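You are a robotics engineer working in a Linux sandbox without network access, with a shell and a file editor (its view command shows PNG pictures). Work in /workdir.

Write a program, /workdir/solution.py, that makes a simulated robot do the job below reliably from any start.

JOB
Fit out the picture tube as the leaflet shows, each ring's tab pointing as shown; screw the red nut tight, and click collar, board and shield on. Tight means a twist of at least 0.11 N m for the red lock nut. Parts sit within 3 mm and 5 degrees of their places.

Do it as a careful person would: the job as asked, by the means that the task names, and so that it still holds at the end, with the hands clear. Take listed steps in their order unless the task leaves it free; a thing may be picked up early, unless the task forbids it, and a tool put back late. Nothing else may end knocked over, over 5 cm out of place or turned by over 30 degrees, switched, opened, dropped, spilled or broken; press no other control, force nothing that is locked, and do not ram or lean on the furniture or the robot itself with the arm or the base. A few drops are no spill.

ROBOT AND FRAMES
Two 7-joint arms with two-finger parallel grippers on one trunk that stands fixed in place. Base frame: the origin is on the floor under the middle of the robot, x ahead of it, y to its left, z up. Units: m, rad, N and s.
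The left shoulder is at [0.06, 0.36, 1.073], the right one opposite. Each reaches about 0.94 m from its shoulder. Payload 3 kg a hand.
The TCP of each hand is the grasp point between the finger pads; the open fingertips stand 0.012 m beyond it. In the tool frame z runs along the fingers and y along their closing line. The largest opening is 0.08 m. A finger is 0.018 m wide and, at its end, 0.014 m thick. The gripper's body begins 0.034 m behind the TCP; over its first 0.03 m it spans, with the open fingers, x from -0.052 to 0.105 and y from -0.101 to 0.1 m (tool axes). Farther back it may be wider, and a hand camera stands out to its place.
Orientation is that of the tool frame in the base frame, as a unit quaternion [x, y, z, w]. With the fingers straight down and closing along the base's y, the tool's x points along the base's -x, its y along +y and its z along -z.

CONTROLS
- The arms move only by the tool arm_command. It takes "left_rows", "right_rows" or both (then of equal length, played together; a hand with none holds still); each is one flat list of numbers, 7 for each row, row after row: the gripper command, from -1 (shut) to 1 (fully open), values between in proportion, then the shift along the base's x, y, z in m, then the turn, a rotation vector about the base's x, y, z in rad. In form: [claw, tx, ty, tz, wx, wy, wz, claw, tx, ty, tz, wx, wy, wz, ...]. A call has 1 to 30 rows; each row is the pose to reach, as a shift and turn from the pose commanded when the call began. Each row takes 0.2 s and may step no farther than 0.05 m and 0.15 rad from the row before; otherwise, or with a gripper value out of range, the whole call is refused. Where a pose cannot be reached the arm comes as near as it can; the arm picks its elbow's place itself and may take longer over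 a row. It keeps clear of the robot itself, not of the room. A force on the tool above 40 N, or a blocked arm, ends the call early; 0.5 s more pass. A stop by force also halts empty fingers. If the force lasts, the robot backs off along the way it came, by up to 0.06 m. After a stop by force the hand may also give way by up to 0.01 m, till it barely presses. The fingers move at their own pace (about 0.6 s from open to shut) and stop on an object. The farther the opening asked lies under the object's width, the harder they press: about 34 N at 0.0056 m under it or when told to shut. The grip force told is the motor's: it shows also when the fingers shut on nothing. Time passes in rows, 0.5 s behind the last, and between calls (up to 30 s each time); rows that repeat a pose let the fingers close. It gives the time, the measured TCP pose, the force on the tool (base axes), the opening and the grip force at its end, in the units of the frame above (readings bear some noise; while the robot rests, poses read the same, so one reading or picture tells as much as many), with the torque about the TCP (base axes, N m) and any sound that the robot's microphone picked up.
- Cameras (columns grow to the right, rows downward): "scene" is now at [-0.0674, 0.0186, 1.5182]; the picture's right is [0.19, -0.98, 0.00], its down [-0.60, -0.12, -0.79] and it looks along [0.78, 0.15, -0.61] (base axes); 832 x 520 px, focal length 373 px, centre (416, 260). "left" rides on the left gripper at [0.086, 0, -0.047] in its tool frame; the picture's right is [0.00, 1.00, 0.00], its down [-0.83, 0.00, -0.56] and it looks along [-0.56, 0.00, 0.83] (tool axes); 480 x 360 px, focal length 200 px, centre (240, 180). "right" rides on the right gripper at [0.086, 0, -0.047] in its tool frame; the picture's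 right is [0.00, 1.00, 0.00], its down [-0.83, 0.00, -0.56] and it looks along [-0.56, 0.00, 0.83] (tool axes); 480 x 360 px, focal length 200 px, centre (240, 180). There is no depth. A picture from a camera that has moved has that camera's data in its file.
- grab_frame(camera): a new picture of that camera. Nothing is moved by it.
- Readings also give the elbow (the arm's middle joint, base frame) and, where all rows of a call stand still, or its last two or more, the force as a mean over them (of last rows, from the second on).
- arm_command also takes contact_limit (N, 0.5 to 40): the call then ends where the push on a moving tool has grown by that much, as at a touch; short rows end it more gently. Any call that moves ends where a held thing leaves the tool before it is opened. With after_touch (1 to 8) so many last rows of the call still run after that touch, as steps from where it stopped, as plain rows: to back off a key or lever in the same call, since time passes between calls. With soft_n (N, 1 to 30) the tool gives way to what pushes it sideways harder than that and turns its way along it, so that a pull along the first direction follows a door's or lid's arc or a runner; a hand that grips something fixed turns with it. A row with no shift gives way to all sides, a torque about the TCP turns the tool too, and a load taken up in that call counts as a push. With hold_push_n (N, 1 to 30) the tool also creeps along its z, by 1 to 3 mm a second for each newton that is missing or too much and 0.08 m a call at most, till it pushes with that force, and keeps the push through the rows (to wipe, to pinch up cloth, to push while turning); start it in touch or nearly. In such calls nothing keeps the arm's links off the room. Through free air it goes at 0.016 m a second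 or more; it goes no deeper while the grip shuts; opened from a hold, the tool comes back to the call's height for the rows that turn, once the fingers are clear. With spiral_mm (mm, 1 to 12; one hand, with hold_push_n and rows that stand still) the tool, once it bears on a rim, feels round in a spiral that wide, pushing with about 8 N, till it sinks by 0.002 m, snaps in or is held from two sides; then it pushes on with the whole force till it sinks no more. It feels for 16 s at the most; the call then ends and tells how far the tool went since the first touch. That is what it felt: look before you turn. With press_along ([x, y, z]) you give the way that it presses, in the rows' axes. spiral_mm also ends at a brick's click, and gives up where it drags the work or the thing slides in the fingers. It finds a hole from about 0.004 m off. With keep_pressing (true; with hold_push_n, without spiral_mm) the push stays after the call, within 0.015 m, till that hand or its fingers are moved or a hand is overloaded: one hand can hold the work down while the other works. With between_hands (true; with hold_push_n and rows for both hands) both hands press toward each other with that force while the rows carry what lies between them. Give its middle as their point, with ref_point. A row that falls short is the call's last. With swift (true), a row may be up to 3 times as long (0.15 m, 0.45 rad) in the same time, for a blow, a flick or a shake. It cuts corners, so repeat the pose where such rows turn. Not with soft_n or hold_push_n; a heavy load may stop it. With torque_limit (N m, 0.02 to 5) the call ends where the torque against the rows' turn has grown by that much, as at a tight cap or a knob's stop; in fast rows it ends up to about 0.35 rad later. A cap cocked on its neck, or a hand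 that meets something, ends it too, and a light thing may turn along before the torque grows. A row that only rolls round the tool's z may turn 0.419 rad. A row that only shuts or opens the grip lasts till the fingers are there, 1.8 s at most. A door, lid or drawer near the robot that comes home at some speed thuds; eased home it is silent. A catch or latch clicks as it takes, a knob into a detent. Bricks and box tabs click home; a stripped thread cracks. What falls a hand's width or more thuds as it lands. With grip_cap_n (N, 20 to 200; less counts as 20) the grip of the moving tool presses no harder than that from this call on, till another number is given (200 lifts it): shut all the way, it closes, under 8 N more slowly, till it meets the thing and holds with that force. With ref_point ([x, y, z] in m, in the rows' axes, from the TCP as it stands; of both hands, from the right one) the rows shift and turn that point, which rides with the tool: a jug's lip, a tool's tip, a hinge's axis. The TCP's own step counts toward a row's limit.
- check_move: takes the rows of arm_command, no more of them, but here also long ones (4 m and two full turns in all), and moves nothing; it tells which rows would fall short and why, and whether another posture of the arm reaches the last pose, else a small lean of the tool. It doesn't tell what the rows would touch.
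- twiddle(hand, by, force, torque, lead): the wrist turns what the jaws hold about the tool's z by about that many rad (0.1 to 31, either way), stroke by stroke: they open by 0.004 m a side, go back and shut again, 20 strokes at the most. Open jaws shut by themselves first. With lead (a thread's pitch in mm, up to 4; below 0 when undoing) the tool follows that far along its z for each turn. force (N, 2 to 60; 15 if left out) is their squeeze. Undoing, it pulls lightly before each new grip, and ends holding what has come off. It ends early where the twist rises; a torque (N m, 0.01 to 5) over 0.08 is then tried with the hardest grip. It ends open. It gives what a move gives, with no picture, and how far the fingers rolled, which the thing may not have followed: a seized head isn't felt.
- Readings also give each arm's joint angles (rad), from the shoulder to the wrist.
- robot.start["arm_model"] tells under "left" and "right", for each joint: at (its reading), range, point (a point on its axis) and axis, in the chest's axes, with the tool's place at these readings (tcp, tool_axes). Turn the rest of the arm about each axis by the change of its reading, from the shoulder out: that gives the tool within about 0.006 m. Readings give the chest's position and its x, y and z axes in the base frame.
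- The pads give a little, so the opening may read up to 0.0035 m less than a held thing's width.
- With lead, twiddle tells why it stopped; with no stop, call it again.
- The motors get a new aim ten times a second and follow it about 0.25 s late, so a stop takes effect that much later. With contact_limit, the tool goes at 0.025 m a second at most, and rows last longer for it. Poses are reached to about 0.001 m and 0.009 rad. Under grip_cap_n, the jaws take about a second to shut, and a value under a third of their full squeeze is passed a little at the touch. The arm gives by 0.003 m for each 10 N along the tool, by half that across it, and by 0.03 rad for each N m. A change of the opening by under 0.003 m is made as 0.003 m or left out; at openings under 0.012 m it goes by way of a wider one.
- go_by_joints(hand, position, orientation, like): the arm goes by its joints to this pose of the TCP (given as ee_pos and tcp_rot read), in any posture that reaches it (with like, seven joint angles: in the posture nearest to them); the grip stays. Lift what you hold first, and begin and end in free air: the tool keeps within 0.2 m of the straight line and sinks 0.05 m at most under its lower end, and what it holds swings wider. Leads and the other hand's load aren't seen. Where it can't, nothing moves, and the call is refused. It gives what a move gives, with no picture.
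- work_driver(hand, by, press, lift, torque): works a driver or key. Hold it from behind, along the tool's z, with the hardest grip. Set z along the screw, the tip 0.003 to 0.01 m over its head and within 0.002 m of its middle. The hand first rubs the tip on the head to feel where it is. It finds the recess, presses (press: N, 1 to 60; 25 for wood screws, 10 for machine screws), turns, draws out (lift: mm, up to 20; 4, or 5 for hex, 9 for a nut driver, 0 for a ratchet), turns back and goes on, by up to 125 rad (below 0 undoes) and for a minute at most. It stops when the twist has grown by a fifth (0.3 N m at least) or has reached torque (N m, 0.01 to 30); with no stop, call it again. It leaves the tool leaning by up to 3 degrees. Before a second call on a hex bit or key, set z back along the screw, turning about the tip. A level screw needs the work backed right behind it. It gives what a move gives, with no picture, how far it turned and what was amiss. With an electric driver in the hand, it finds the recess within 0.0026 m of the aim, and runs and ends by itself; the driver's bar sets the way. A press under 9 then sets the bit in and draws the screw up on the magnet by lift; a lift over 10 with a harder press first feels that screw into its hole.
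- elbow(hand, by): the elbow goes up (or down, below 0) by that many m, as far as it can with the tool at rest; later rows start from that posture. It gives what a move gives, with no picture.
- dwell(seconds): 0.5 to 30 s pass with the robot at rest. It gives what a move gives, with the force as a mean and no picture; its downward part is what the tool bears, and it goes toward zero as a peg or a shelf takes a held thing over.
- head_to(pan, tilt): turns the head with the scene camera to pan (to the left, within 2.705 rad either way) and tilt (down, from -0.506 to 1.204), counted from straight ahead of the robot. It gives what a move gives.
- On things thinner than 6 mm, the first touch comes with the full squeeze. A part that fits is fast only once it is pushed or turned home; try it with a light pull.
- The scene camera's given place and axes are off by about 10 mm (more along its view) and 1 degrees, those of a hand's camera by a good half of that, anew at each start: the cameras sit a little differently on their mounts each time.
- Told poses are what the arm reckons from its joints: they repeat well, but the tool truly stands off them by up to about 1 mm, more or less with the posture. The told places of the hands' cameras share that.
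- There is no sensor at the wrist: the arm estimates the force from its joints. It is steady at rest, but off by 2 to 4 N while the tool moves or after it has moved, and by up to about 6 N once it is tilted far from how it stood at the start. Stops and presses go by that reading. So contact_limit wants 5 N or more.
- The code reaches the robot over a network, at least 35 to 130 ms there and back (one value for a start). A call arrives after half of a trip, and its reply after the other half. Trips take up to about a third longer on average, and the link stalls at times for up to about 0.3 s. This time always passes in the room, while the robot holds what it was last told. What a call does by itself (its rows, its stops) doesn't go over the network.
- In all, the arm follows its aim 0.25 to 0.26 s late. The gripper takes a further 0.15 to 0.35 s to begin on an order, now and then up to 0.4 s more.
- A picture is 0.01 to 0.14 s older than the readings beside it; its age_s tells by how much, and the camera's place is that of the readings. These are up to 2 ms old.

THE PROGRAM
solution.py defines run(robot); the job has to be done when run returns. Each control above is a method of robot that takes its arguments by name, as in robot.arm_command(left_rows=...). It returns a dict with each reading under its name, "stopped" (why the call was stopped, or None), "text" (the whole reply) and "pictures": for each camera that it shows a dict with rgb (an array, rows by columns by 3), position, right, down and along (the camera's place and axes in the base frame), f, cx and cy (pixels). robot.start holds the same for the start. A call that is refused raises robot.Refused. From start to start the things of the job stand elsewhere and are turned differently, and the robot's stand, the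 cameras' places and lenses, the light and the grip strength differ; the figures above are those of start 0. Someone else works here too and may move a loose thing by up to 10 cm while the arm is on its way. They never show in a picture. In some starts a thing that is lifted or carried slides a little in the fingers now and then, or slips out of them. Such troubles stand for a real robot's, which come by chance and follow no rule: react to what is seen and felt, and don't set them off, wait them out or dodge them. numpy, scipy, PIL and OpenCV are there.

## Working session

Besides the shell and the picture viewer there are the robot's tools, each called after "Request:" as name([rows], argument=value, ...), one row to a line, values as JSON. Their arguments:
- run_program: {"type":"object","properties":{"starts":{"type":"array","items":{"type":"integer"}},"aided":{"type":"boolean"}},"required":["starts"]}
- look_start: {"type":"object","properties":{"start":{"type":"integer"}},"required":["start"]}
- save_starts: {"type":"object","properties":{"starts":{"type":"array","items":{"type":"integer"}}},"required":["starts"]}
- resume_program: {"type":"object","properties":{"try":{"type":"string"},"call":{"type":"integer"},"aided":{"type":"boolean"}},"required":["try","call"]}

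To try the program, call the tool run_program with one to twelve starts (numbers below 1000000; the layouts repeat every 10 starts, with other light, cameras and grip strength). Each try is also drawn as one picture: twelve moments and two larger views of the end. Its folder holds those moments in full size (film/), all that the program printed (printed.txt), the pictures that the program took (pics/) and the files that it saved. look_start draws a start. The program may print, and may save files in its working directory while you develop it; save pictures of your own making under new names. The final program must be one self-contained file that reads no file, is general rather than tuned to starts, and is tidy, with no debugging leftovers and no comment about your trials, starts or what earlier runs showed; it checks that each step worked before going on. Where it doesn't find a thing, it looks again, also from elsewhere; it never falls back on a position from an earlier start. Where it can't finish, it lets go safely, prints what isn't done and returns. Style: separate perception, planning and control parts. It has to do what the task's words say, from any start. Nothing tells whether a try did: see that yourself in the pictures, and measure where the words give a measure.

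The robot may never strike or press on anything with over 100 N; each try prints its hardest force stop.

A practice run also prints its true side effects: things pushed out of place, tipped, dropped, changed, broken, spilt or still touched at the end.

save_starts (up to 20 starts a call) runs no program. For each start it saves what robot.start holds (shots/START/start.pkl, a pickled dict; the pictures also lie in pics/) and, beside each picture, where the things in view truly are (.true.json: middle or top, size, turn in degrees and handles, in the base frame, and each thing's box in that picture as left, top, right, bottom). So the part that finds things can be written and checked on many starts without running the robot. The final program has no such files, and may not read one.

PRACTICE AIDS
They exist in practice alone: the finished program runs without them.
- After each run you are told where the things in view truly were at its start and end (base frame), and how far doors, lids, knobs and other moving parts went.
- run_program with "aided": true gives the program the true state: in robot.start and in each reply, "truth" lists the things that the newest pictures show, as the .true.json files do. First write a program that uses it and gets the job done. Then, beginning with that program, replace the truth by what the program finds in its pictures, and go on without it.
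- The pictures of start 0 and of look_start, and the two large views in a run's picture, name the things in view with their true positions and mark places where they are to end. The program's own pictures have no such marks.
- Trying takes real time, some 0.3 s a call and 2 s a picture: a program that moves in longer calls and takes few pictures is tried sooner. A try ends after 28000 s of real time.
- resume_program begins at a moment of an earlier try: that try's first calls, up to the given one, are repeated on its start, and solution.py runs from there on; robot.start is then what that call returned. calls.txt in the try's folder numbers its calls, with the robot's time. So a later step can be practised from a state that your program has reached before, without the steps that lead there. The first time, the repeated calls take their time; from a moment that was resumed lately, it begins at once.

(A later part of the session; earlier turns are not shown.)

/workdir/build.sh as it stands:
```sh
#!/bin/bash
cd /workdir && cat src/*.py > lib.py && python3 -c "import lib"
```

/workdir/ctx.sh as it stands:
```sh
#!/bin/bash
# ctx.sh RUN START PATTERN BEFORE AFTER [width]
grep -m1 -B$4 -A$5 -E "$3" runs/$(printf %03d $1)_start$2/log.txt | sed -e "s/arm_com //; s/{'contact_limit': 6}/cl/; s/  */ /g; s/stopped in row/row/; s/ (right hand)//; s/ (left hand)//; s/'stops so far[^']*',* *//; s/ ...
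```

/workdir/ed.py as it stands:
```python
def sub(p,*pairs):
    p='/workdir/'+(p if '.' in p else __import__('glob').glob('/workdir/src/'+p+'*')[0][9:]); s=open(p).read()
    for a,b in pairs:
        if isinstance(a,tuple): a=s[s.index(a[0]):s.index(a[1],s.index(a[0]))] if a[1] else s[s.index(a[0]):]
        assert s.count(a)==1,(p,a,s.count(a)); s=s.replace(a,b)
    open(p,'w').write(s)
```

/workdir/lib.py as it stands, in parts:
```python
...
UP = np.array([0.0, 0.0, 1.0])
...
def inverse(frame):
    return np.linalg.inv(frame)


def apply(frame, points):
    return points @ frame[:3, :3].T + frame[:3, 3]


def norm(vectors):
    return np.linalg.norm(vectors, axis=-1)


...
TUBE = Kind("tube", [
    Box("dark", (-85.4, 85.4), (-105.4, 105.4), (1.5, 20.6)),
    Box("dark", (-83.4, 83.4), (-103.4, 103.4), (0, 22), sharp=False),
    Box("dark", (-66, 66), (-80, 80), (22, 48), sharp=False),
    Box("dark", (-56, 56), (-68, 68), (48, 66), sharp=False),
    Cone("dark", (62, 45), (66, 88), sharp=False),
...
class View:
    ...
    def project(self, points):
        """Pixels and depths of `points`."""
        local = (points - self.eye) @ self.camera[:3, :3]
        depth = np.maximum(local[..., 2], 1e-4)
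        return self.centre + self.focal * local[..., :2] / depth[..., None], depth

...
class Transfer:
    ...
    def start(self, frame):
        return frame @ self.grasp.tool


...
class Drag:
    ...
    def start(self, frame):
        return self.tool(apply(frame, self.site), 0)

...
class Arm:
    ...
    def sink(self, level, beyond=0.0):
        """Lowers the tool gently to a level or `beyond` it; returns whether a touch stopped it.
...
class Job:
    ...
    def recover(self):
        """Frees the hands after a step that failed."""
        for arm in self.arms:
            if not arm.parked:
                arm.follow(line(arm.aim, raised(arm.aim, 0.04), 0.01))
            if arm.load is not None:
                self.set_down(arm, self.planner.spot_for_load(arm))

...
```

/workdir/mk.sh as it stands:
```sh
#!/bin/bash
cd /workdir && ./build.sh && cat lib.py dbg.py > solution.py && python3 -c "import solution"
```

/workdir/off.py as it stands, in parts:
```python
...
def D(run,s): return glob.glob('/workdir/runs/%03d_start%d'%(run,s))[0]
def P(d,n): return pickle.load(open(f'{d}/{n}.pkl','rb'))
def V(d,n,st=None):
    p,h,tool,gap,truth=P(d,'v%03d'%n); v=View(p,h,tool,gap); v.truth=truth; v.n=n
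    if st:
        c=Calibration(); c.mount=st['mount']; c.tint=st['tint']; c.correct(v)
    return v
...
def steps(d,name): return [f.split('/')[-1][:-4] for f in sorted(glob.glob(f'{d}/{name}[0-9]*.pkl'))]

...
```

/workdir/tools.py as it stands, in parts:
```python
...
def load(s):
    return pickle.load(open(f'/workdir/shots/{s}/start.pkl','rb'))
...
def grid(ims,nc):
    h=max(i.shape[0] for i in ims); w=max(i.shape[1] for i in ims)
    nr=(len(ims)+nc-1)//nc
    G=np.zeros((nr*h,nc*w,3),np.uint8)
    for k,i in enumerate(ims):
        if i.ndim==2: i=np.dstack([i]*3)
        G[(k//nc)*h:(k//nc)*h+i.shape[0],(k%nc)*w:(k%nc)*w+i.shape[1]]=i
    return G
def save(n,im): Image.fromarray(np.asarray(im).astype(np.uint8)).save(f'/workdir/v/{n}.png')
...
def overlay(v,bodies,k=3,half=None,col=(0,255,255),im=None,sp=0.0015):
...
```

```bash
cd /workdir && for a in "22 27" "23 33" "23 34" "25 40"; do echo "=== $a"; ./ctx.sh $a "slipped" 5 9 190; done
```

```text
=== 22 27
 113 c59 TAKE board right yaw 0 lean -15 cost 3.8 goal [0.729, -0.123, 0.862]
 118 c62 r cl [837.0, -443.8, 875.2] F [-0.1, -1.5, 0.7] gap 0.0697 J3 0.113 ['row 7: TOUCH']
 123 c67 held_pose v25 board [838.4, -457.6, 907.5] y-88 t1 ERR [ 1.3 -0.7 0.8] yaw 0 tilt 1 d[-0.7 -0.1 0.1 -0.3 0.3 0.5] | 0.25/0.60 0.29/0.26
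 123 c67 SET_DOWN
 126 c68 r {} [815.4, -438.6, 1060.9] F [-0.3, -3.2, -0.9] gap 0.0 J3 0.119 ['row 5: the held thing left the tool']
 126 c68 FAILED the board slipped out of the fingers
 126 c68 RECOVER
 128 c69 FIND board
 134 c73 find_things v27 tube [617, -299, 861]; yoke [828, -220, 866]; purple ring [488, -432, 877]; spacer [447, -576, 877]; green ring [443, -480, 876]; spacer [492, -527, 877]; yellow rin
 134 c73 APPROACH board
 144 c77 confirm v29 board [766.5, -441.0, 860.2] y37 t0 ERR [ 1.5 -0. 0.4] yaw 0 tilt 0 | 0.64/0.70 0.66/0.71 0.63/0.73 0.63/0.74
 144 c77 DRAG board right shift [15.5 47.6 0. ] turn 0
 150 c80 r cl [757.6, -449.0, 896.7] F [-0.3, -2.8, -0.2] gap 0.0 J3 0.091 ['row 6: TOUCH']
 153 c81 r {'push': 8} [774.0, -403.4, 896.5] F [-2.6, -6.3, 7.8] gap 0.0 J3 0.094 []
 156 c83 FIND board
=== 23 33
 226 c120 TAKE yoke left yaw 165 lean 0 cost 1.3 goal [0.706, 0.046, 0.964]
 232 c123 l cl [790.7, 256.8, 941.4] F [0.3, -0.4, 0.1] gap 0.0437 J3 0.375 []
 236 c127 held_pose v40 yoke [795.0, 263.6, 910.4] y45 t5 ERR [-0. 1.2 1.3] yaw -1 tilt 4 d[ 0.4 0. 0.2 0. -0.1 0.7] | 0.63/0.61 0.65/0.61
 236 c127 LINE_UP
 238 c128 l {} [779.9, 258.9, 1093.0] F [-1.3, -1.0, -0.9] gap 0.0 J3 0.414 ['heard: thud', 'row 4: the held thing left the tool']
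 238 c128 FAILED the yoke slipped out of the fingers
 238 c128 RECOVER
 239 c129 ATTEMPT yoke
 239 c129 FIND yoke
 247 c133 find_things v42 tube [706, 46, 860]; yoke [789, 252, 864]; purple ring [732, -120, 876]; spacer [801, -253, 877]; green ring [732, -186, 876]; spacer [800, -186, 877]; yellow ring 
 247 c133 APPROACH yoke
 257 c138 confirm v44 yoke [789.3, 251.8, 863.9] y51 t4 ERR [-0.4 -0.1 0.8] yaw 0 tilt 4 | 0.58/0.49 0.54/0.64 0.65/0.70 0.58/0.57 0.63/0.70 0.63/0.70
 262 c142 confirm v46 yoke [789.5, 252.8, 863.4] y51 t5 ERR [-0.4 0.5 0.3] yaw -0 tilt 4 | 0.60/0.57 0.64/0.73 0.64/0.73 0.60/0.55 0.65/0.70 0.64/0.71
 262 c142 TAKE yoke left yaw 165 lean 0 cost 1.3 goal [0.706, 0.046, 0.964]
 270 c147 l cl [785.0, 247.6, 940.4] F [-2.3, -1.0, -0.6] gap 0.0422 J3 0.466 []
=== 23 34
 558 c308 TAKE nut right yaw 45 lean -10 cost 1.2 goal [0.671, 0.167, 1.029]
 563 c311 r cl [777.1, -225.6, 887.4] F [0.4, -0.4, -0.2] gap 0.0534 J3 0.309 []
 567 c315 held_pose v81 nut [777.7, -225.4, 923.4] y-5 t0 ERR [-0.4 0.6 -0.1] yaw 0 tilt 0 d[-0. 0. -0.2 -0. -0. 0. ] | 0.73/0.89 0.73/0.88
 567 c315 LINE_UP
 570 c316 r {} [711.9, -23.6, 1130.3] F [0.5, -0.5, -0.4] gap 0.0061 J3 0.396 ['heard: thud', 'row 11: the held thing left the tool']
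 570 c316 FAILED the nut slipped out of the fingers
 570 c316 RECOVER
 572 c317 ATTEMPT nut
 572 c317 FIND nut
 579 c321 find_things v83 tube [671, 168, 860]; nut [732, -83, 873]; collar [710, -231, 877]; board [789, 363, 860]; shield [621, -53, 867]; ring board [715, -130, 859] | 0.43/0.72 0.48/0.93
 579 c321 APPROACH nut
 591 c327 confirm v85 nut [733.5, -81.9, 872.5] y6 t12 ERR [ 0.6 1.5 -0.1] yaw 0 tilt 12 | 0.71/0.53 0.72/0.92 0.56/0.55 0.61/0.84
 603 c332 confirm v87 nut [733.8, -83.2, 873.1] y8 t14 ERR [0.6 0.1 0.5] yaw 0 tilt 12 | 0.46/0.52 0.65/0.90 0.55/0.45 0.66/0.71
 603 c332 TAKE nut left yaw 0 lean 10 cost 0.9 goal [0.671, 0.167, 1.029]
 610 c337 l cl [732.7, -82.5, 884.8] F [1.1, -1.1, 3.3] gap 0.0534 J3 -0.124 ['row 11: TOUCH']
=== 25 40
 339 c182 l {} [689.6, -86.3, 898.3] F [0.3, 1.0, -0.8] gap 0.0414 J3 0.009 []
 340 c183 l {} [689.2, -86.5, 933.2] F [0.7, 1.6, 0.9] gap 0.0414 J3 -0.024 []
 340 c184 held_pose v55 green ring [690.8, -84.0, 922.7] y179 t0 d[ 0. 0.1 -0.2 0.1 -0.3 0.3] | 0.85/0.73 0.86/0.74
 340 c184 LINE_UP
 344 c185 l {} [692.6, 162.8, 1097.3] F [1.3, -0.2, -0.4] gap 0.0 J3 -0.091 ['heard: thud', 'row 13: the held thing left the tool']
 344 c185 FAILED the green ring slipped out of the fingers
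 344 c185 RECOVER
 345 c186 l {} [692.5, 162.9, 1137.0] F [0.7, -0.2, -1.5] gap 0.0 J3 -0.086 ['heard: thud', ]
 345 c186 ATTEMPT green ring
 345 c186 FIND green ring
 345 c187 fitted_pose v56 green ring None off | 0.00/0.52 0.00/0.39 0.00/0.30 0.00/0.25
 345 c187 track_tube v56 [694.2, 164.9, 859.5] y-166 t0 | 0.61/0.78
 349 c188 l {} [675.4, 201.0, 1100.0] F [0.3, -0.1, 0.5] gap 0.0 J3 -0.122 []
 349 c189 fitted_pose v57 green ring None off | 0.00/0.31 0.00/0.27 0.00/0.30 0.00/0.27
 349 c189 track_tube v57 [693.7, 164.4, 859.5] y-166 t0 | 0.66/0.72
```

```bash
cd /workdir && export OMP_NUM_THREADS=1 && python3 - <<'E'
from ed import sub
sub('00',('''    """A thing does not show anywhere."""
''','''    """A thing does not show anywhere."""


TROUBLES = (Failed, ValueError, ArithmeticError)  # the last two arise where a picture gives nothing to reckon with
'''))
sub('70',('''            except Failed as trouble:
                last = trouble''','''            except TROUBLES as trouble:
                last = trouble'''),
('''        with contextlib.suppress(Failed):
            self.recover()
        return last''','''        with contextlib.suppress(*TROUBLES):
            self.recover()
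        return last'''),
('''            with contextlib.suppress(Failed):
                if arm.load is not None:
                    arm.sink(''','''            with contextlib.suppress(*TROUBLES):
                if arm.load is not None:
                    arm.sink('''),
('''    except Failed as trouble:
        left =''','''    except TROUBLES as trouble:
        left ='''))
E
./mk.sh
```

```text
(no output)
```

Request:
run_program(starts=[50,51,52,53,54,55,56,57,58,59])

```text
start 50: the program ran to its end; ended at 953 s after 479 calls; force stops 0; side effects: none; picture: runs/030_start50/film.png
truly, at the start (base frame, m): picture tube middle [0.695, 0.164, 0.968], turned -76.0 degrees; blue degaussing coil middle [0.703, 0.435, 0.865], turned 9.0 degrees; deflection yoke middle [0.669, 0.47, 0.903], turned -132.0 degrees; purple magnet ring middle [0.685, -0.018, 0.878], turned -90.0 degrees; white spacer middle [0.76, -0.018, 0.878], turned -90.0 degrees; green magnet ring middle [0.684, -0.085, 0.878], turned -90.0 degrees; white spacer middle [0.76, -0.085, 0.878], turned -90.0 degrees; yellow magnet ring middle [0.684, -0.151, 0.878], turned -90.0 degrees; white spacer middle [0.759, -0.152, 0.878], turned -90.0 degrees; red lock nut middle [0.759, -0.219, 0.88], turned 0.0 degrees; steel neck collar middle [0.691, -0.218, 0.88], turned 0.0 degrees; brown neck board middle [0.962, 0.206, 0.871], turned 37.0 degrees; tin shield middle [0.72, -0.285, 0.867], turned 156.0 degrees; ring board middle [0.705, -0.118, 0.869], turned -90.0 degrees
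truly, at the end (base frame, m): picture tube middle [0.695, 0.164, 0.968], turned -76.0 degrees; blue degaussing coil middle [0.695, 0.164, 0.887], turned 104.0 degrees; deflection yoke middle [0.694, 0.163, 0.999], turned -75.0 degrees; purple magnet ring middle [0.692, 0.171, 1.006], turned -166.0 degrees; green magnet ring middle [0.687, 0.161, 1.015], turned -75.0 degrees; white spacer middle [0.694, 0.163, 1.027], turned -82.0 degrees; yellow magnet ring middle [0.696, 0.156, 1.023], turned 15.0 degrees; red lock nut middle [0.694, 0.163, 1.034], turned -22.0 degrees; steel neck collar middle [0.695, 0.164, 1.045], turned -6.0 degrees; brown neck board middle [0.695, 0.164, 1.076], turned -76.0 degrees; tin shield middle [0.7, 0.165, 1.087], turned 103.0 degrees
truly, parts that move: small spray bottle trigger turns from 0 (shut) to 20 (open) degrees: -0 at the start, -0 to -0 on the way, -0 at the end; right door of the cupboard turns from 0 (shut) to 110 (open) degrees: 0 at the start, 0 to 0 on the way, 0 at the end
147 attempt: the coil is not in its place
451 attempt: the spacer is not in its place
cpu 167 views 112 elbow -0.382 x5 loose []

start 51: the program ran to its end; ended at 721 s after 352 calls; force stops 0; side effects: none; picture: runs/030_start51/film.png
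truly, at the start (base frame, m): picture tube middle [0.728, 0.195, 0.968], turned -94.0 degrees; blue degaussing coil middle [0.674, 0.44, 0.865], turned 84.0 degrees; deflection yoke middle [0.704, 0.483, 0.898], turned -58.0 degrees; purple magnet ring middle [0.672, 0.016, 0.878], turned -86.0 degrees; white spacer middle [0.747, 0.021, 0.878], turned -86.0 degrees; green magnet ring middle [0.677, -0.051, 0.878], turned -86.0 degrees; white spacer middle [0.752, -0.045, 0.878], turned -86.0 degrees; yellow magnet ring middle [0.681, -0.117, 0.878], turned -86.0 degrees; white spacer middle [0.756, -0.112, 0.878], turned -86.0 degrees; red lock nut middle [0.761, -0.179, 0.88], turned 4.0 degrees; steel neck collar middle [0.693, -0.183, 0.88], turned 4.0 degrees; brown neck board middle [0.827, 0.472, 0.871], turned 143.0 degrees; tin shield middle [0.588, -0.262, 0.867], turned -68.0 degrees; ring board middle [0.699, -0.082, 0.869], turned -86.0 degrees; small spray bottle trigger middle [0.72, 0.619, 1.04], turned to -0.0 degrees (shut 0.0, open 20.0)
truly, at the end (base frame, m): picture tube middle [0.728, 0.195, 0.968], turned -94.0 degrees; blue degaussing coil middle [0.728, 0.195, 0.887], turned 85.0 degrees; deflection yoke middle [0.727, 0.195, 0.999], turned -92.0 degrees; purple magnet ring middle [0.727, 0.202, 1.006], turned 178.0 degrees; white spacer middle [0.728, 0.196, 1.027], turned -89.0 degrees; green magnet ring middle [0.72, 0.195, 1.015], turned -91.0 degrees; yellow magnet ring middle [0.727, 0.188, 1.023], turned -2.0 degrees; red lock nut middle [0.728, 0.195, 1.034], turned 45.0 degrees; steel neck collar middle [0.728, 0.195, 1.045], turned -2.0 degrees; brown neck board middle [0.728, 0.195, 1.076], turned -93.0 degrees; tin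 shield middle [0.734, 0.195, 1.087], turned -93.0 degrees
truly, parts that move: small spray bottle trigger turns from 0 (shut) to 20 (open) degrees: -0 at the start, -0 to -0 on the way, -0 at the end; right door of the cupboard turns from 0 (shut) to 110 (open) degrees: 0 at the start, 0 to 0 on the way, 0 at the end
123 attempt: the coil is not in its place
cpu 131 views 82 elbow -0.402 x4 loose []

start 52: the simulator could not run this start; take another

start 53: the program ran to its end; ended at 1016 s after 490 calls; force stops 1, the hardest at 40 N; side effects: none; picture: runs/030_start53/film.png
truly, at the start (base frame, m): picture tube middle [0.705, 0.044, 0.968], turned -85.0 degrees; blue degaussing coil middle [0.786, 0.298, 0.865], turned 91.0 degrees; deflection yoke middle [0.94, 0.112, 0.902], turned 136.0 degrees; purple magnet ring middle [0.725, -0.12, 0.878], turned -90.0 degrees; white spacer middle [0.8, -0.12, 0.878], turned -90.0 degrees; green magnet ring middle [0.725, -0.187, 0.878], turned -90.0 degrees; white spacer middle [0.8, -0.187, 0.878], turned -90.0 degrees; yellow magnet ring middle [0.725, -0.253, 0.878], turned -90.0 degrees; white spacer middle [0.8, -0.253, 0.878], turned -90.0 degrees; red lock nut middle [0.8, -0.32, 0.88], turned 0.0 degrees; steel neck collar middle [0.732, -0.32, 0.88], turned 0.0 degrees; brown neck board middle [0.946, 0.4, 0.875], turned 87.0 degrees; tin shield middle [0.739, -0.389, 0.867], turned 86.0 degrees; ring board middle [0.745, -0.22, 0.869], turned -90.0 degrees
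truly, at the end (base frame, m): picture tube middle [0.705, 0.044, 0.968], turned -85.0 degrees; blue degaussing coil middle [0.705, 0.045, 0.887], turned 96.0 degrees; deflection yoke middle [0.704, 0.045, 0.999], turned -84.0 degrees; purple magnet ring middle [0.704, 0.052, 1.006], turned -171.0 degrees; white spacer middle [0.705, 0.045, 1.027], turned -88.0 degrees; green magnet ring middle [0.698, 0.044, 1.015], turned -83.0 degrees; white spacer middle [0.705, 0.045, 1.01], turned -83.0 degrees; yellow magnet ring middle [0.706, 0.038, 1.023], turned 6.0 degrees; white spacer middle [0.705, 0.045, 1.019], turned -72.0 degrees; red lock nut middle [0.705, 0.045, 1.034], turned -5.0 degrees; steel neck collar middle [0.705, 0.044, 1.045], turned 1.0 degrees; brown neck board middle [0.705, 0.044, 1.076], turned -86.0 degrees; tin shield middle [0.711, 0.045, 1.087], turned 94.0 degrees
truly, parts that move: small spray bottle trigger turns from 0 (shut) to 20 (open) degrees: -0 at the start, -0 to -0 on the way, -0 at the end
124 attempt: the coil is not in its place
237 attempt: the yoke is out of reach
898 take: the fingers met something on the way to the shield
918 take: the fingers met something on the way to the shield
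932 take: the fingers met something on the way to the shield
952 take: the fingers met something on the way to the shield
cpu 177 views 111 elbow -0.392 x15 loose []

start 54: the program ran to its end; ended at 925 s after 441 calls; force stops 0; side effects: none; picture: runs/030_start54/film.png
truly, at the start (base frame, m): picture tube middle [0.671, 0.167, 0.968], turned 105.0 degrees; blue degaussing coil middle [0.698, 0.436, 0.865], turned 12.0 degrees; deflection yoke middle [0.634, 0.42, 0.903], turned 89.0 degrees; purple magnet ring middle [0.685, -0.033, 0.878], turned -85.0 degrees; white spacer middle [0.76, -0.026, 0.878], turned -85.0 degrees; green magnet ring middle [0.691, -0.099, 0.878], turned -85.0 degrees; white spacer middle [0.766, -0.092, 0.878], turned -85.0 degrees; yellow magnet ring middle [0.697, -0.165, 0.878], turned -85.0 degrees; white spacer middle [0.772, -0.158, 0.878], turned -85.0 degrees; red lock nut middle [0.778, -0.225, 0.88], turned 5.0 degrees; steel neck collar middle [0.711, -0.231, 0.88], turned 5.0 degrees; brown neck board middle [0.931, 0.191, 0.871], turned 169.0 degrees; tin shield middle [0.621, -0.053, 0.875], turned 171.0 degrees; small spray bottle trigger middle [0.72, 0.619, 1.04], turned to -0.0 degrees (shut 0.0, open 20.0); ring board middle [0.714, -0.13, 0.869], turned -85.0 degrees
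truly, at the end (base frame, m): picture tube middle [0.671, 0.167, 0.968], turned 105.0 degrees; blue degaussing coil middle [0.671, 0.165, 0.887], turned -76.0 degrees; deflection yoke middle [0.672, 0.167, 0.999], turned 105.0 degrees; purple magnet ring middle [0.673, 0.16, 1.006], turned 14.0 degrees; green magnet ring middle [0.678, 0.168, 1.015], turned 104.0 degrees; yellow magnet ring middle [0.669, 0.174, 1.023], turned -166.0 degrees; red lock nut middle [0.671, 0.167, 1.034], turned -20.0 degrees; steel neck collar middle [0.671, 0.167, 1.045], turned -24.0 degrees; brown neck board middle [0.671, 0.167, 1.076], turned 105.0 degrees; tin shield middle [0.665, 0.165, 1.087], turned 105.0 degrees
truly, parts that move: small spray bottle trigger turns from 0 (shut) to 20 (open) degrees: -0 at the start, -0 to -0 on the way, -0 at the end; right door of the cupboard turns from 0 (shut) to 110 (open) degrees: 0 at the start, 0 to 0 on the way, 0 at the end
360 attempt: the purple ring is not in its place
cpu 165 views 102 elbow -0.410 x17 loose []

start 55: the program crashed; ended at 12 s after 9 calls; force stops 0; side effects: none; picture: runs/030_start55/film.png
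truly, at the start (base frame, m): picture tube middle [0.694, 0.132, 0.968], turned -6.0 degrees; blue degaussing coil middle [0.688, 0.391, 0.865], turned 174.0 degrees; deflection yoke middle [0.67, 0.398, 0.898], turned -23.0 degrees; purple magnet ring middle [0.692, -0.038, 0.878], turned -88.0 degrees; white spacer middle [0.767, -0.036, 0.878], turned -88.0 degrees; green magnet ring middle [0.694, -0.105, 0.878], turned -88.0 degrees; white spacer middle [0.769, -0.103, 0.878], turned -88.0 degrees; yellow magnet ring middle [0.696, -0.172, 0.878], turned -88.0 degrees; white spacer middle [0.771, -0.169, 0.878], turned -88.0 degrees; red lock nut middle [0.774, -0.236, 0.88], turned 2.0 degrees; steel neck collar middle [0.706, -0.238, 0.88], turned 2.0 degrees; brown neck board middle [0.853, 0.464, 0.871], turned 1.0 degrees; tin shield middle [0.621, -0.217, 0.874], turned 171.0 degrees; ring board middle [0.715, -0.138, 0.869], turned -88.0 degrees
truly, at the end (base frame, m): picture tube middle [0.694, 0.132, 0.968], turned -6.0 degrees; blue degaussing coil middle [0.688, 0.391, 0.865], turned 174.0 degrees; deflection yoke middle [0.67, 0.398, 0.898], turned -23.0 degrees; purple magnet ring middle [0.692, -0.038, 0.878], turned -88.0 degrees; white spacer middle [0.767, -0.036, 0.878], turned -88.0 degrees; green magnet ring middle [0.694, -0.105, 0.878], turned -88.0 degrees; white spacer middle [0.769, -0.103, 0.878], turned -88.0 degrees; yellow magnet ring middle [0.696, -0.172, 0.878], turned -88.0 degrees; white spacer middle [0.771, -0.169, 0.878], turned -88.0 degrees; red lock nut middle [0.774, -0.236, 0.88], turned 2.0 degrees; steel neck collar middle [0.706, -0.238, 0.88], turned 2.0 degrees; brown neck board middle [0.853, 0.464,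 0.871], turned 1.0 degrees; tin shield middle [0.621, -0.217, 0.874], turned 171.0 degrees; ring board middle [0.715, -0.138, 0.869], turned -88.0 degrees; yoke rest middle [0.91, 0.335, 0.87], turned -90.0 degrees; leaflet middle [0.939, -0.063, 0.993], turned -91.0 degrees
12 survey: the left arm did not get through (it fell short)
Stopped: the left arm did not get through (it fell short). Not fitted: coil, yoke, purple ring, spacer, green ring, spacer, yellow ring, spacer, nut, collar, board, shield.
Traceback (most recent call last):
  File "solution.py", line 2638, in run
    print('cpu %.0f views %d elbow %.3f x%d loose %s' % (_time.process_time() - t0, _D.n, _D.elb, getattr(_D, 'elbows', 0), [p.kind.name for p in _D.job.scene.loose]))
                                                                                                                                                  ^^^^^^^^^^^^^^^^^^
AttributeError: 'NoneType' object has no attribute 'loose'

start 56: the program ran to its end; ended at 894 s after 440 calls; force stops 0; side effects: none; picture: runs/030_start56/film.png
truly, at the start (base frame, m): picture tube middle [0.652, 0.15, 0.968], turned -85.0 degrees; blue degaussing coil middle [0.667, 0.397, 0.865], turned -177.0 degrees; deflection yoke middle [0.65, 0.467, 0.905], turned -4.0 degrees; purple magnet ring middle [0.648, -0.038, 0.878], turned -88.0 degrees; white spacer middle [0.723, -0.035, 0.878], turned -88.0 degrees; green magnet ring middle [0.65, -0.104, 0.878], turned -88.0 degrees; white spacer middle [0.725, -0.102, 0.878], turned -88.0 degrees; yellow magnet ring middle [0.652, -0.171, 0.878], turned -88.0 degrees; white spacer middle [0.728, -0.168, 0.878], turned -88.0 degrees; red lock nut middle [0.73, -0.235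, 0.88], turned 2.0 degrees; steel neck collar middle [0.662, -0.237, 0.88], turned 2.0 degrees; brown neck board middle [0.856, 0.479, 0.879], turned -51.0 degrees; tin shield middle [0.568, -0.141, 0.872], turned 14.0 degrees; ring board middle [0.671, -0.137, 0.869], turned -88.0 degrees; yoke rest middle [0.86, 0.335, 0.87], turned -90.0 degrees
truly, at the end (base frame, m): picture tube middle [0.651, 0.15, 0.968], turned -85.0 degrees; blue degaussing coil middle [0.652, 0.151, 0.887], turned -84.0 degrees; deflection yoke middle [0.65, 0.149, 0.999], turned -85.0 degrees; purple magnet ring middle [0.65, 0.157, 1.006], turned -174.0 degrees; green magnet ring middle [0.644, 0.149, 1.015], turned -85.0 degrees; yellow magnet ring middle [0.652, 0.143, 1.023], turned 6.0 degrees; white spacer middle [0.651, 0.15, 1.027], turned -39.0 degrees; red lock nut middle [0.651, 0.15, 1.034], turned -40.0 degrees; steel neck collar middle [0.651, 0.15, 1.045], turned -12.0 degrees; brown neck board middle [0.651, 0.15, 1.076], turned -84.0 degrees; tin shield middle [0.657, 0.15, 1.087], turned 96.0 degrees
truly, parts that move: small spray bottle trigger turns from 0 (shut) to 20 (open) degrees: -0 at the start, -0 to -0 on the way, -0 at the end; right door of the cupboard turns from 0 (shut) to 110 (open) degrees: 0 at the start, 0 to 0 on the way, 0 at the end
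280 attempt: the purple ring is not in its place
529 go: the nut slipped out of the fingers
cpu 166 views 105 elbow -0.401 x7 loose []

start 57: the program ran to its end; ended at 768 s after 374 calls; force stops 0; side effects: none; picture: runs/030_start57/film.png
truly, at the start (base frame, m): picture tube middle [0.616, -0.299, 0.968], turned -141.0 degrees; blue degaussing coil middle [0.769, -0.063, 0.865], turned 47.0 degrees; deflection yoke middle [0.827, -0.222, 0.898], turned 126.0 degrees; purple magnet ring middle [0.482, -0.426, 0.878], turned -133.0 degrees; white spacer middle [0.537, -0.478, 0.878], turned -133.0 degrees; green magnet ring middle [0.436, -0.475, 0.878], turned -133.0 degrees; white spacer middle [0.491, -0.527, 0.878], turned -133.0 degrees; yellow magnet ring middle [0.39, -0.524, 0.878], turned -133.0 degrees; white spacer middle [0.446, -0.575, 0.878], turned -133.0 degrees; red lock nut middle [0.4, -0.624, 0.88], turned -43.0 degrees; steel neck collar middle [0.35, -0.578, 0.88], turned -43.0 degrees; brown neck board middle [0.836, -0.457, 0.871], turned 2.0 degrees; tin shield middle [0.335, -0.493, 0.875], turned 73.0 degrees; ring board middle [0.428, -0.513, 0.869], turned -133.0 degrees; leaflet middle [0.609, -0.645, 0.993], turned -133.0 degrees
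truly, at the end (base frame, m): picture tube middle [0.616, -0.299, 0.968], turned -141.0 degrees; blue degaussing coil middle [0.615, -0.298, 0.887], turned 39.0 degrees; deflection yoke middle [0.615, -0.298, 0.999], turned -140.0 degrees; purple magnet ring middle [0.621, -0.294, 1.006], turned 129.0 degrees; green magnet ring middle [0.611, -0.292, 1.015], turned -141.0 degrees; yellow magnet ring middle [0.61, -0.303, 1.023], turned -50.0 degrees; red lock nut middle [0.615, -0.298, 1.034], turned -75.0 degrees; steel neck collar middle [0.616, -0.299, 1.045], turned -50.0 degrees; brown neck board middle [0.616, -0.299, 1.076], turned -140.0 degrees; tin shield middle [0.62, -0.303, 1.087], turned 39.0 degrees; ring board middle [0.428, -0.513, 0.869], turned -133.0 degrees; leaflet middle [0.609, -0.645, 0.993], turned -133.0 degrees
truly, parts that move: small spray bottle trigger turns from 0 (shut) to 20 (open) degrees: -0 at the start, -0 to -0 on the way, -0 at the end; right door of the cupboard turns from 0 (shut) to 110 (open) degrees: 0 at the start, 0 to 0 on the way, 0 at the end
cpu 134 views 85 elbow -0.416 x8 loose []

start 58: the simulator could not run this start; take another

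start 59: the simulator could not run this start; take another
```

```bash
cd /workdir; cat runs/030_start55/log.txt | cut -c1-260; cat runs/030_start55/calls.txt | cut -c1-200; python3 - <<'E'
import pickle
s=pickle.load(open('runs/030_start55/start.pkl','rb'))
print(s['text'][:1200])
E
```

```text
   0 c0   SURVEY
  12 c9      l arm_com {} [705.6, 197.8, 1232.0] F [-0.8, 0.1, 0.5] gap 0.0801 J3 0.079 ['left hand out of reach, approached as far as the arm can: row 4 (row 4: the arm is stretched; short by 0.007 m and 0.122 rad)']
  12 c9    FAILED the left arm did not get through (it fell short)
1 2.1 s arm_command
2 2.1 s grab_frame
3 5.0 s arm_command
4 5.0 s grab_frame
5 7.1 s arm_command
6 7.2 s grab_frame
7 10.2 s arm_command
8 10.2 s grab_frame
9 12.1 s arm_command
time: 0.0
left_ee_pos: [0.6583, 0.1975, 1.2172]
left_tcp_rot: [0.0, 1.0, 0.0, 0.0]
left_contact_force: [0.0, 0.0, 0.0]
left_moment: [0.0, 0.0, 0.0]
left_finger_gap: 0.0801
left_grip_force: 0.1
left_joint angles: [0.199, 0.201, 0.077, 1.435, -0.016, 1.508, 0.274]
left_elbow: [0.2, 0.3251, 1.366]
right_ee_pos: [0.4717, -0.3054, 1.1787]
right_tcp_rot: [0.001, 1.0, 0.0, 0.0]
right_contact_force: [0.0, 0.0, 0.0]
right_moment: [0.0, 0.0, 0.0]
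right_finger_gap: 0.0801
right_grip_force: 0.0
right_joint angles: [0.03, -0.459, 0.084, 2.258, 0.038, 1.342, 0.098]
right_elbow: [-0.0069, -0.3551, 1.3929]
chest position: [0.0001, 0.0, 1.073]
chest axes: [[1.0, 0.0, 0.0], [0.0, 1.0, 0.0], [0.0, 0.0, 1.0]]
head pan, tilt: [0.089, 0.634]
```

```bash
cd /workdir && ./ctx.sh 30 53 "ATTEMPT shield" 0 75 200
```

```text
 826 c393 ATTEMPT shield
 826 c393 APPROACH shield
 838 c399 confirm v97 shield [737.6, -388.9, 861.1] y176 t0 | 0.49/0.74 0.53/0.81 0.54/0.82 0.59/0.82
 838 c399 TAKE shield right yaw 90 lean 18 cost 4.0 goal [0.647, 0.212, 0.861]
 845 c402 r cl [737.8, -391.0, 874.7] F [-0.5, 0.5, -0.1] gap 0.0423 J3 -0.094 ['row 11: TOUCH']
 852 c407 held_pose v98 shield [736.5, -389.5, 908.0] y176 t1 d[ 0.1 -0. 0.1 -0.3 1.7 0.9] | 0.55/0.78 0.54/0.74
 852 c407 SET_DOWN
 867 c409 held_pose v99 shield [645.6, 210.9, 890.9] y-154 t0 d[-0.1 -0.1 -0. -0. -0.5 -0.3] | 0.53/0.77 0.51/0.76
 872 c411 r cl [648.0, 211.0, 876.7] F [-0.8, 2.0, 0.4] gap 0.0274 J3 0.15 ['row 10: TOUCH']
 876 c414 APPROACH shield
 890 c421 confirm v101 shield [647.4, 212.0, 859.8] y-155 t3 | 0.88/0.77 0.90/0.79 0.88/0.76 0.90/0.80
 890 c421 TAKE shield left yaw 180 lean 0 cost 2.4 goal [0.711, 0.045, 1.08]
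 897 c425 l cl [646.9, 212.7, 882.0] F [-1.1, 1.0, 0.7] gap 0.0519 J3 0.143 ['row 9: TOUCH']
 898 c426 l cl [647.2, 212.9, 881.7] F [-0.3, 2.2, 1.2] gap 0.0519 J3 0.143 ['row 2: TOUCH']
 898 c426 FAILED the fingers met something on the way to the shield
 898 c426 RECOVER
 900 c427 ATTEMPT shield
 900 c427 APPROACH shield
 910 c433 confirm v103 shield [647.3, 212.3, 859.6] y-154 t0 | 0.86/0.79 0.83/0.81 0.85/0.74 0.87/0.71
 910 c433 TAKE shield left yaw 0 lean 0 cost 1.7 goal [0.711, 0.045, 1.08]
 917 c436 l cl [647.8, 212.5, 886.9] F [-1.9, 1.8, 0.6] gap 0.0519 J3 0.122 ['row 8: TOUCH']
 918 c437 l cl [647.8, 212.6, 886.9] F [-0.8, 1.4, -1.3] gap 0.0519 J3 0.126 ['row 3: TOUCH']
 918 c437 FAILED the fingers met something on the way to the shield
 918 c437 RECOVER
 920 c438 ATTEMPT shield
 920 c438 APPROACH shield
 924 c442 confirm v105 shield [647.7, 212.4, 859.6] y-154 t0 | 0.83/0.77 0.81/0.81 0.81/0.76 0.85/0.60
 924 c442 TAKE shield left yaw 0 lean 0 cost 2.0 goal [0.711, 0.045, 1.08]
 930 c445 l cl [647.9, 212.5, 887.3] F [-0.3, 2.4, -0.2] gap 0.0519 J3 0.147 ['row 8: TOUCH']
 932 c446 l cl [647.6, 212.4, 886.8] F [-1.1, 2.8, 0.9] gap 0.0519 J3 0.15 ['row 3: TOUCH']
 932 c446 FAILED the fingers met something on the way to the shield
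 932 c446 RECOVER
 933 c447 ATTEMPT shield
 933 c447 APPROACH shield
 942 c452 confirm v107 shield [647.6, 212.5, 859.5] y-154 t0 | 0.88/0.76 0.85/0.79 0.80/0.73 0.85/0.72
 942 c452 TAKE shield left yaw 180 lean 0 cost 1.9 goal [0.711, 0.045, 1.08]
 951 c457 l cl [647.5, 212.9, 885.6] F [0.8, 1.6, -0.7] gap 0.0519 J3 -0.23 ['row 9: TOUCH']
 952 c458 l cl [647.9, 213.3, 884.4] F [-1.2, 3.4, 2.4] gap 0.0519 J3 -0.227 ['row 3: TOUCH']
 952 c458 FAILED the fingers met something on the way to the shield
 952 c458 RECOVER
 954 c459 ATTEMPT shield
 954 c459 APPROACH shield
 962 c464 confirm v109 shield [647.7, 211.8, 859.6] y-154 t3 | 0.74/0.77 0.75/0.59 0.79/0.70 0.83/0.77
 962 c464 TAKE shield left yaw 90 lean 0 cost 2.3 goal [0.711, 0.045, 1.08]
 969 c467 l cl [647.8, 212.3, 877.1] F [-0.5, -0.6, -0.1] gap 0.0418 J3 0.012 []
 974 c471 held_pose v110 shield [647.5, 213.0, 907.2] y-154 t1 d[ 0.5 0. 0.3 -0.1 2.4 0. ] | 0.58/0.97 0.59/0.97
 974 c471 LINE_UP
 982 c473 held_pose v111 shield [711.9, 46.2, 1099.3] y-176 t0 d[ 0.3 0. -0.1 -0.1 0.2 -0.1] | 0.61/0.96 0.59/0.96
 982 c473 track_tube v111 [705.7, 44.9, 859.9] y-176 t0 | 0.64/0.60
 987 c476 PUT_ON
 989 c477 l cl [711.8, 45.0, 1100.7] F [1.0, 1.2, 1.7] gap 0.0274 J3 0.068 ['row 7: TOUCH']
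 991 c478 l cl [711.7, 45.0, 1100.7] F [0.8, 1.1, -0.4] gap 0.0274 J3 0.068 ['row 3: TOUCH']
 994 c479 l {'push': 29} [711.5, 44.5, 1092.7] F [-4.0, 3.8, 1.8] gap 0.0274 J3 0.072 ['row 10: the force on the tool passed its limit at 40 N (the readings are from after the stop); the commande']
 994 c479 PRESS_HOME
1004 c485 l cl [711.8, 44.6, 1106.9] F [0.2, 2.1, 0.7] gap 0.0 J3 0.065 ['row 6: TOUCH']
1006 c486 l {'push': 30} [711.6, 44.7, 1105.2] F [-2.2, 2.8, 29.1] gap 0.0 J3 0.065 ['heard: snap']
```

```bash
cd /workdir && export OMP_NUM_THREADS=1 && sed -n 1,292p src/10_geometry.py | sed -n 95,292p; grep -n "def overlay" -A14 tools.py
```

```text
    return low + (np.arange(count) + 0.5) * (high - low) / count


class Box:
    """A block with the given x, y and z ranges in mm, turned by `yaw` about the z axis."""

    def __init__(self, colour, x, y, z, yaw=0.0, sharp=True):
        self.colour, self.sharp = colour, sharp
        self.low, self.high = np.array([x, y, z], float).T * MM
        self.axes = upright((0, 0, 0), yaw)[:3, :3]

    def distance(self, points):
        points = points @ self.axes
        beyond = np.maximum(self.low - points, points - self.high)
        return norm(np.maximum(beyond, 0)) + np.minimum(beyond.max(-1), 0)

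    def hit(self, origins, rays):
        """How far each ray goes till it meets the solid (infinite where it misses)."""
        origins, rays = origins @ self.axes, rays @ self.axes + 1e-12
        first, second = (self.low - origins) / rays, (self.high - origins) / rays
        enter, leave = np.minimum(first, second).max(-1), np.maximum(first, second).min(-1)
        return np.where((enter < leave) & (enter > 0), enter, np.inf)

    def edges(self, eye, spacing):
        """Points and directions of the lines that may show as edges from `eye`."""
        points, directions = [], []
        for axis in range(3):
            others = [a for a in range(3) if a != axis]
            along = spread(self.low[axis], self.high[axis], spacing)
            for corner in itertools.product(*[(self.low[a], self.high[a]) for a in others]):
                line = np.empty((len(along), 3))
                line[:, axis], line[:, others] = along, corner
                points.append(line)
                directions.append(np.tile(np.eye(3)[axis], (len(along), 1)))
        return np.concatenate(points) @ self.axes.T, np.concatenate(directions) @ self.axes.T


class Cone:
    """An upright cylinder or cut cone, maybe with a bore; sizes in mm."""

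    def __init__(self, colour, radius, z, bore=0.0, at=(0, 0), sharp=True):
        self.colour, self.sharp = colour, sharp
        self.radii, self.heights = np.broadcast_to(radius, 2) * MM, np.array(z) * MM
        self.bore, self.middle = bore * MM, np.array([*at, 0]) * MM
        self.slope = np.diff(self.radii)[0] / np.diff(self.heights)[0]

    def _radius(self, z):
        return self.radii[0] + self.slope * (z - self.heights[0])

    def distance(self, points):
        points = points - self.middle
        radial, z = norm(points[..., :2]), points[..., 2]
        foot = np.clip(z + (radial - self._radius(z)) * self.slope / (1 + self.slope ** 2), *self.heights)
        side = np.hypot(radial - self._radius(foot), z - foot)
        ends = [np.hypot(np.maximum(radial - r, 0), z - height) for r, height in zip(self.radii, self.heights)]
        inside = (radial < self._radius(z)) & (self.heights[0] < z) & (z < self.heights[1])
        return np.minimum(side, np.minimum(*ends)) * np.where(inside, -1, 1)

    @staticmethod
    def _within(origins, rays, radius, growth):
        """The stretch of each ray that lies within a radius that grows along it."""
        a = (rays[..., :2] ** 2).sum(-1) - growth ** 2 + 1e-12
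        b = (origins[..., :2] * rays[..., :2]).sum(-1) - radius * growth
        c = (origins[..., :2] ** 2).sum(-1) - radius ** 2
        root = np.sqrt(np.maximum(b * b - a * c, 0)) / np.abs(a)
        near, far = -b / a - root, -b / a + root
        return (np.where(a > 0, near, np.where(growth > 0, far, -np.inf)),
                np.where(a > 0, far, np.where(growth > 0, np.inf, near)))

    def hit(self, origins, rays):
        origins, rise = origins - self.middle, rays[..., 2] + 1e-12
        first, second = ((height - origins[..., 2]) / rise for height in self.heights)
        enter, leave = self._within(origins, rays, self._radius(origins[..., 2]), self.slope * rise)
        enter, leave = np.maximum(enter, np.minimum(first, second)), np.minimum(leave, np.maximum(first, second))
        if self.bore:
            hole, wall = self._within(origins, rays, self.bore, 0.0)
            enter = np.where((hole < enter) & (enter < wall), wall, enter)
        return np.where((enter < leave) & (enter > 0), enter, np.inf)

    def edges(self, eye, spacing):
        points, directions = [], []
        circles = list(zip(self.radii, self.heights)) + [(self.bore, z) for z in self.heights if self.bore]
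        for radius, z in circles:
            angles = spread(0, 2 * np.pi, spacing / radius)
            outward = heading(angles)
            points.append(outward * radius + UP * z)
            directions.append(np.cross(UP, outward))
        eye = eye - self.middle
        cosine = self._radius(eye[2]) / max(norm(eye[:2]), 1e-9)
        if abs(cosine) < 1:
            z = spread(*self.heights, spacing)
            for angle in np.arctan2(eye[1], eye[0]) + np.arccos(cosine) * np.array([-1, 1]):
                outward = heading(angle)
                points.append(np.outer(self._radius(z), outward) + np.outer(z, UP))
                directions.append(np.tile(unit(UP + self.slope * outward), (len(z), 1)))
        return np.concatenate(points) + self.middle, np.concatenate(directions)


class Loop:
    """A level loop of round wire in the shape of a rounded rectangle; sizes in mm."""

    POWER = 5

    def __init__(self, colour, half_sizes, radius):
        self.colour, self.sharp = colour, True
        self.half, self.radius = np.array(half_sizes) * MM, radius * MM

    def _across(self, points):
        """The level offset of points from the wire's middle line, and the way outward."""
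        scaled = points[..., :2] / self.half + 1e-9
        size = (np.abs(scaled) ** self.POWER).sum(-1, keepdims=True) ** (1 / self.POWER)
        slope = np.sign(scaled) * np.abs(scaled / size) ** (self.POWER - 1) / self.half
        return (size[..., 0] - 1) / norm(slope), unit(slope)

    def line(self, angles):
        """Points of the middle line at the given bearings, and the wire's direction there."""
        ways = np.c_[np.cos(angles), np.sin(angles)]
        points = ways / (np.abs(ways / self.half) ** self.POWER).sum(1, keepdims=True) ** (1 / self.POWER)
        outward = np.c_[self._across(points)[1], np.zeros(len(ways))]
        return np.c_[points, np.full(len(ways), self.radius)], np.cross(UP, outward)

    def distance(self, points):
        return np.hypot(self._across(points)[0], points[..., 2] - self.radius) - self.radius

    def hit(self, origins, rays):
        reach = (self.radius - origins[..., 2]) / (rays[..., 2] + 1e-12)
        offset, outward = self._across(origins + reach[..., None] * rays)
        steepness = np.abs(rays[..., 2]) / np.hypot(rays[..., 2], (rays[..., :2] * outward).sum(-1))
        return np.where((np.abs(offset) * steepness < self.radius) & (reach > 0), reach, np.inf)

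    def edges(self, eye, spacing):
        points, directions = self.line(spread(0, 2 * np.pi, spacing / self.half.mean()))
        side = unit(np.cross(directions, points - eye)) * self.radius
        return np.r_[points + side, points - side], np.r_[directions, directions]


class Moved:
    """A solid put at another pose."""

    def __init__(self, solid, frame):
        self.colour, self.sharp = solid.colour, solid.sharp
        self.solid, self.frame, self.back = solid, frame, inverse(frame)

    def distance(self, points):
        return self.solid.distance(apply(self.back, points))

    def hit(self, origins, rays):
        return self.solid.hit(apply(self.back, origins), rays @ self.frame[:3, :3])

    def edges(self, eye, spacing):
        points, directions = self.solid.edges(apply(self.back, eye), spacing)
        return apply(self.frame, points), directions @ self.back[:3, :3]


class Kind:
    """One sort of thing.  Its frame lies at the middle of its underside, with x to its front."""

    def __init__(self, name, shape, period=2 * np.pi, mistakes=()):
        self.name, self.shape = name, shape
        self.period = period  # the turn after which it looks the same; 0 for a round thing
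        self.mistakes = mistakes  # turns after which it looks nearly the same
        self.skin = np.concatenate([solid.edges(UP, 6 * MM)[0] for solid in shape])
        self.radius = norm(self.skin[:, :2]).max()
        self.bottom, self.height = self.skin[:, 2].min(), self.skin[:, 2].max()


class Body:
    """A thing of some kind at some pose."""

    def __init__(self, kind, frame):
        self.kind, self.frame = kind, frame

    def distance(self, points, reach=np.inf):
        """The distance of points from the body; beyond `reach`, a lower bound of it."""
        local = apply(inverse(self.frame), points)
        distances = np.max([norm(local[:, :2]) - self.kind.radius, local[:, 2] - self.kind.height,
                            self.kind.bottom - local[:, 2]], 0)
        near = distances < reach
        if near.any():
            distances[near] = np.min([solid.distance(local[near]) for solid in self.kind.shape], 0)
        return distances


def cast(bodies, eye, rays):
    """How far each ray from `eye` goes, the number of the solid it meets (-1: none), and the solids."""
    reach, index, solids = np.full(len(rays), 1e6), np.full(len(rays), -1), []
    for body in bodies:
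        kind, origin, local = body.kind, apply(inverse(body.frame), eye), rays @ body.frame[:3, :3]
        middle, half = (kind.height + kind.bottom) / 2, (kind.height - kind.bottom) / 2
        near = np.flatnonzero(norm(np.cross(local, origin - middle * UP)) < 1.05 * np.hypot(kind.radius, half))
        for number, solid in enumerate(kind.shape if len(near) else ()):
            hits = solid.hit(origin, local[near])
            first = hits < reach[near]
            reach[near[first]], index[near[first]] = hits[first], len(solids) + number
        solids += kind.shape
    return reach, index, solids


82:def overlay(v,bodies,k=3,half=None,col=(0,255,255),im=None,sp=0.0015):
83-    import lib
84-    im=up(v.rgb,k).copy() if im is None else im; allp=[]
85-    for shape,T in bodies:
86-        for s in shape:
87-            P=lib.apply(T,s.edges(lib.apply(lib.inverse(T),v.eye),sp)[0]); d=lib.norm(P-v.eye)
88-            r,_,_=lib.cast([lib.Body(lib.Kind('x',a),b) for a,b in bodies],v.eye,(P-v.eye)/d[:,None]); P=P[r>d-0.0015]
89-            q=(v.project(P)[0]+0.5)*k-0.5; allp.append(q)
90-            for x,y in q:
91-                if 0<=x<im.shape[1]-1 and 0<=y<im.shape[0]-1: im[int(round(y)),int(round(x))]=col
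92-    q=np.concatenate(allp); c=(q.min(0)+q.max(0))/2
93-    if half is None: return im
94-    return cv2.getRectSubPix(im,(2*half,2*half),(float(round(c[0]))+.5,float(round(c[1]))+.5))
95-def tpose(t,kind):
96-    import lib
```

```bash
cd /workdir && export OMP_NUM_THREADS=1 && cat > t.py <<'E'
from off import *
d=D(30,53)
st,b=P(d,'confirm103')
ims=[]
for n in (98,99,100,101,102,103):
    v=V(d,n,st); ims.append(v.rgb)
save('a',grid(ims,3))
E
python3 t.py
```

```text
(no output)
```

View /workdir/v/a.png

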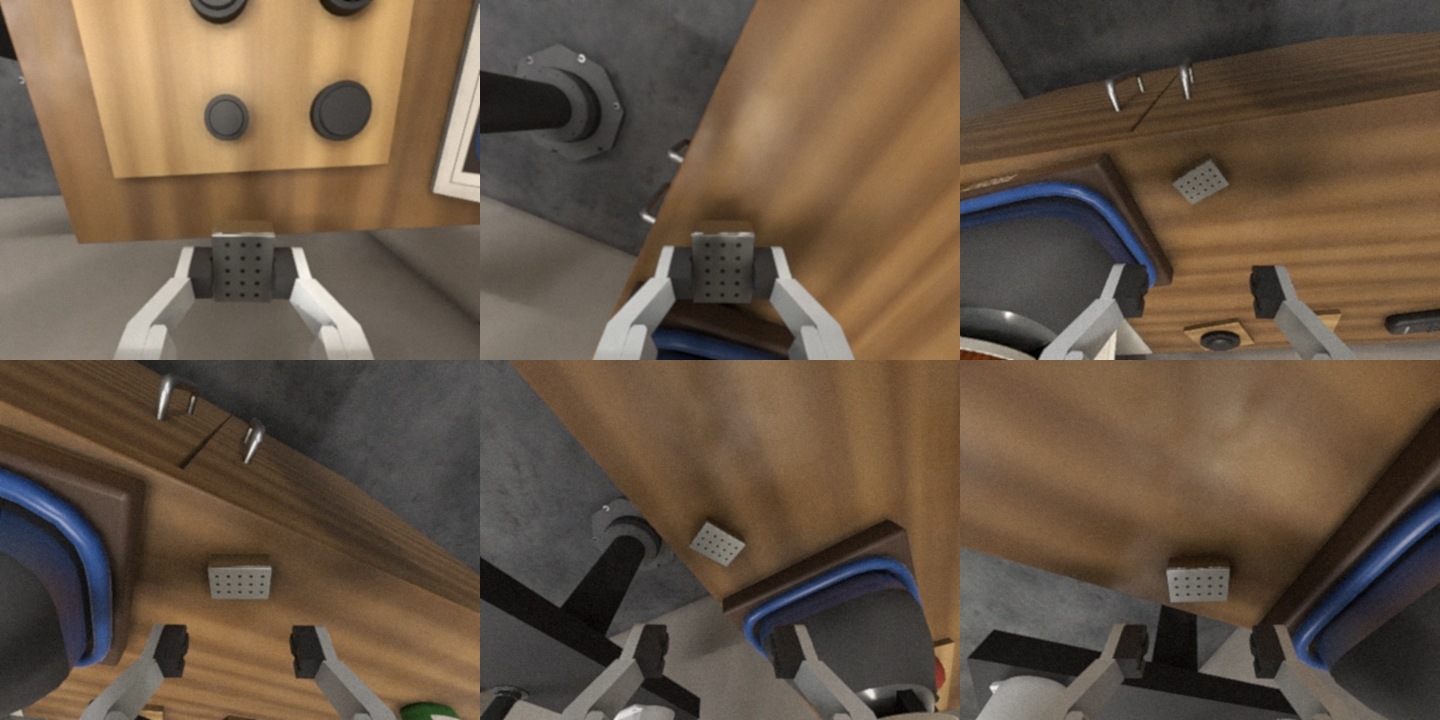

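```bash
cd /workdir && export OMP_NUM_THREADS=1 && cat > t.py <<'E'
from off import *
d=D(30,51)
st,b=P(d,steps(d,'track_tube')[1])
T=st['frames'][0]
cands=[]
import glob
for n in range(1,24):
    v=V(d,n,st); c=apply(T,UP*0.05); q=v.project(c[None])[0][0]; e=apply(inverse(T),v.eye)
    if 60<q[0]<420 and 50<q[1]<250: cands.append((np.degrees(np.arctan2(e[2]-0.05,norm(e[:2]))),n,e,q))
cands.sort(key=lambda c:c[0]); print([(round(c[0]),c[1],c[2].round(2)) for c in cands])
ims=[]
for c in cands[:4]:
    v=V(d,c[1],st); g=np.uint8(255*(v.rgb/255.)**0.6); v.rgb=g
    ims.append(overlay(v,[(TUBE.shape[2:6],T)],k=4,half=330,sp=0.002))
save('a',grid(ims,2))
E
python3 t.py
```

```text
[(31, 8, array([0.14, 0.46, 0.33])), (42, 13, array([ 0.14, -0.27,  0.33])), (45, 10, array([0.24, 0.25, 0.39])), (45, 23, array([ 0.1 , -0.16,  0.24])), (56, 22, array([ 0.08, -0.03,  0.18])), (59, 1, array([ 0.21, -0.08,  0.42])), (61, 4, array([ 0.16, -0.14,  0.43])), (67, 3, array([ 0.17, -0.05,  0.47])), (67, 12, array([ 0.11, -0.09,  0.39])), (68, 17, array([ 0.03, -0.11,  0.33])), (68, 16, array([ 0.11, -0.02,  0.33])), (68, 15, array([0.07, 0.08, 0.33])), (73, 21, array([ 0.08, -0.04,  0.33])), (74, 11, array([ 0.09, -0.03,  0.36]))]
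```

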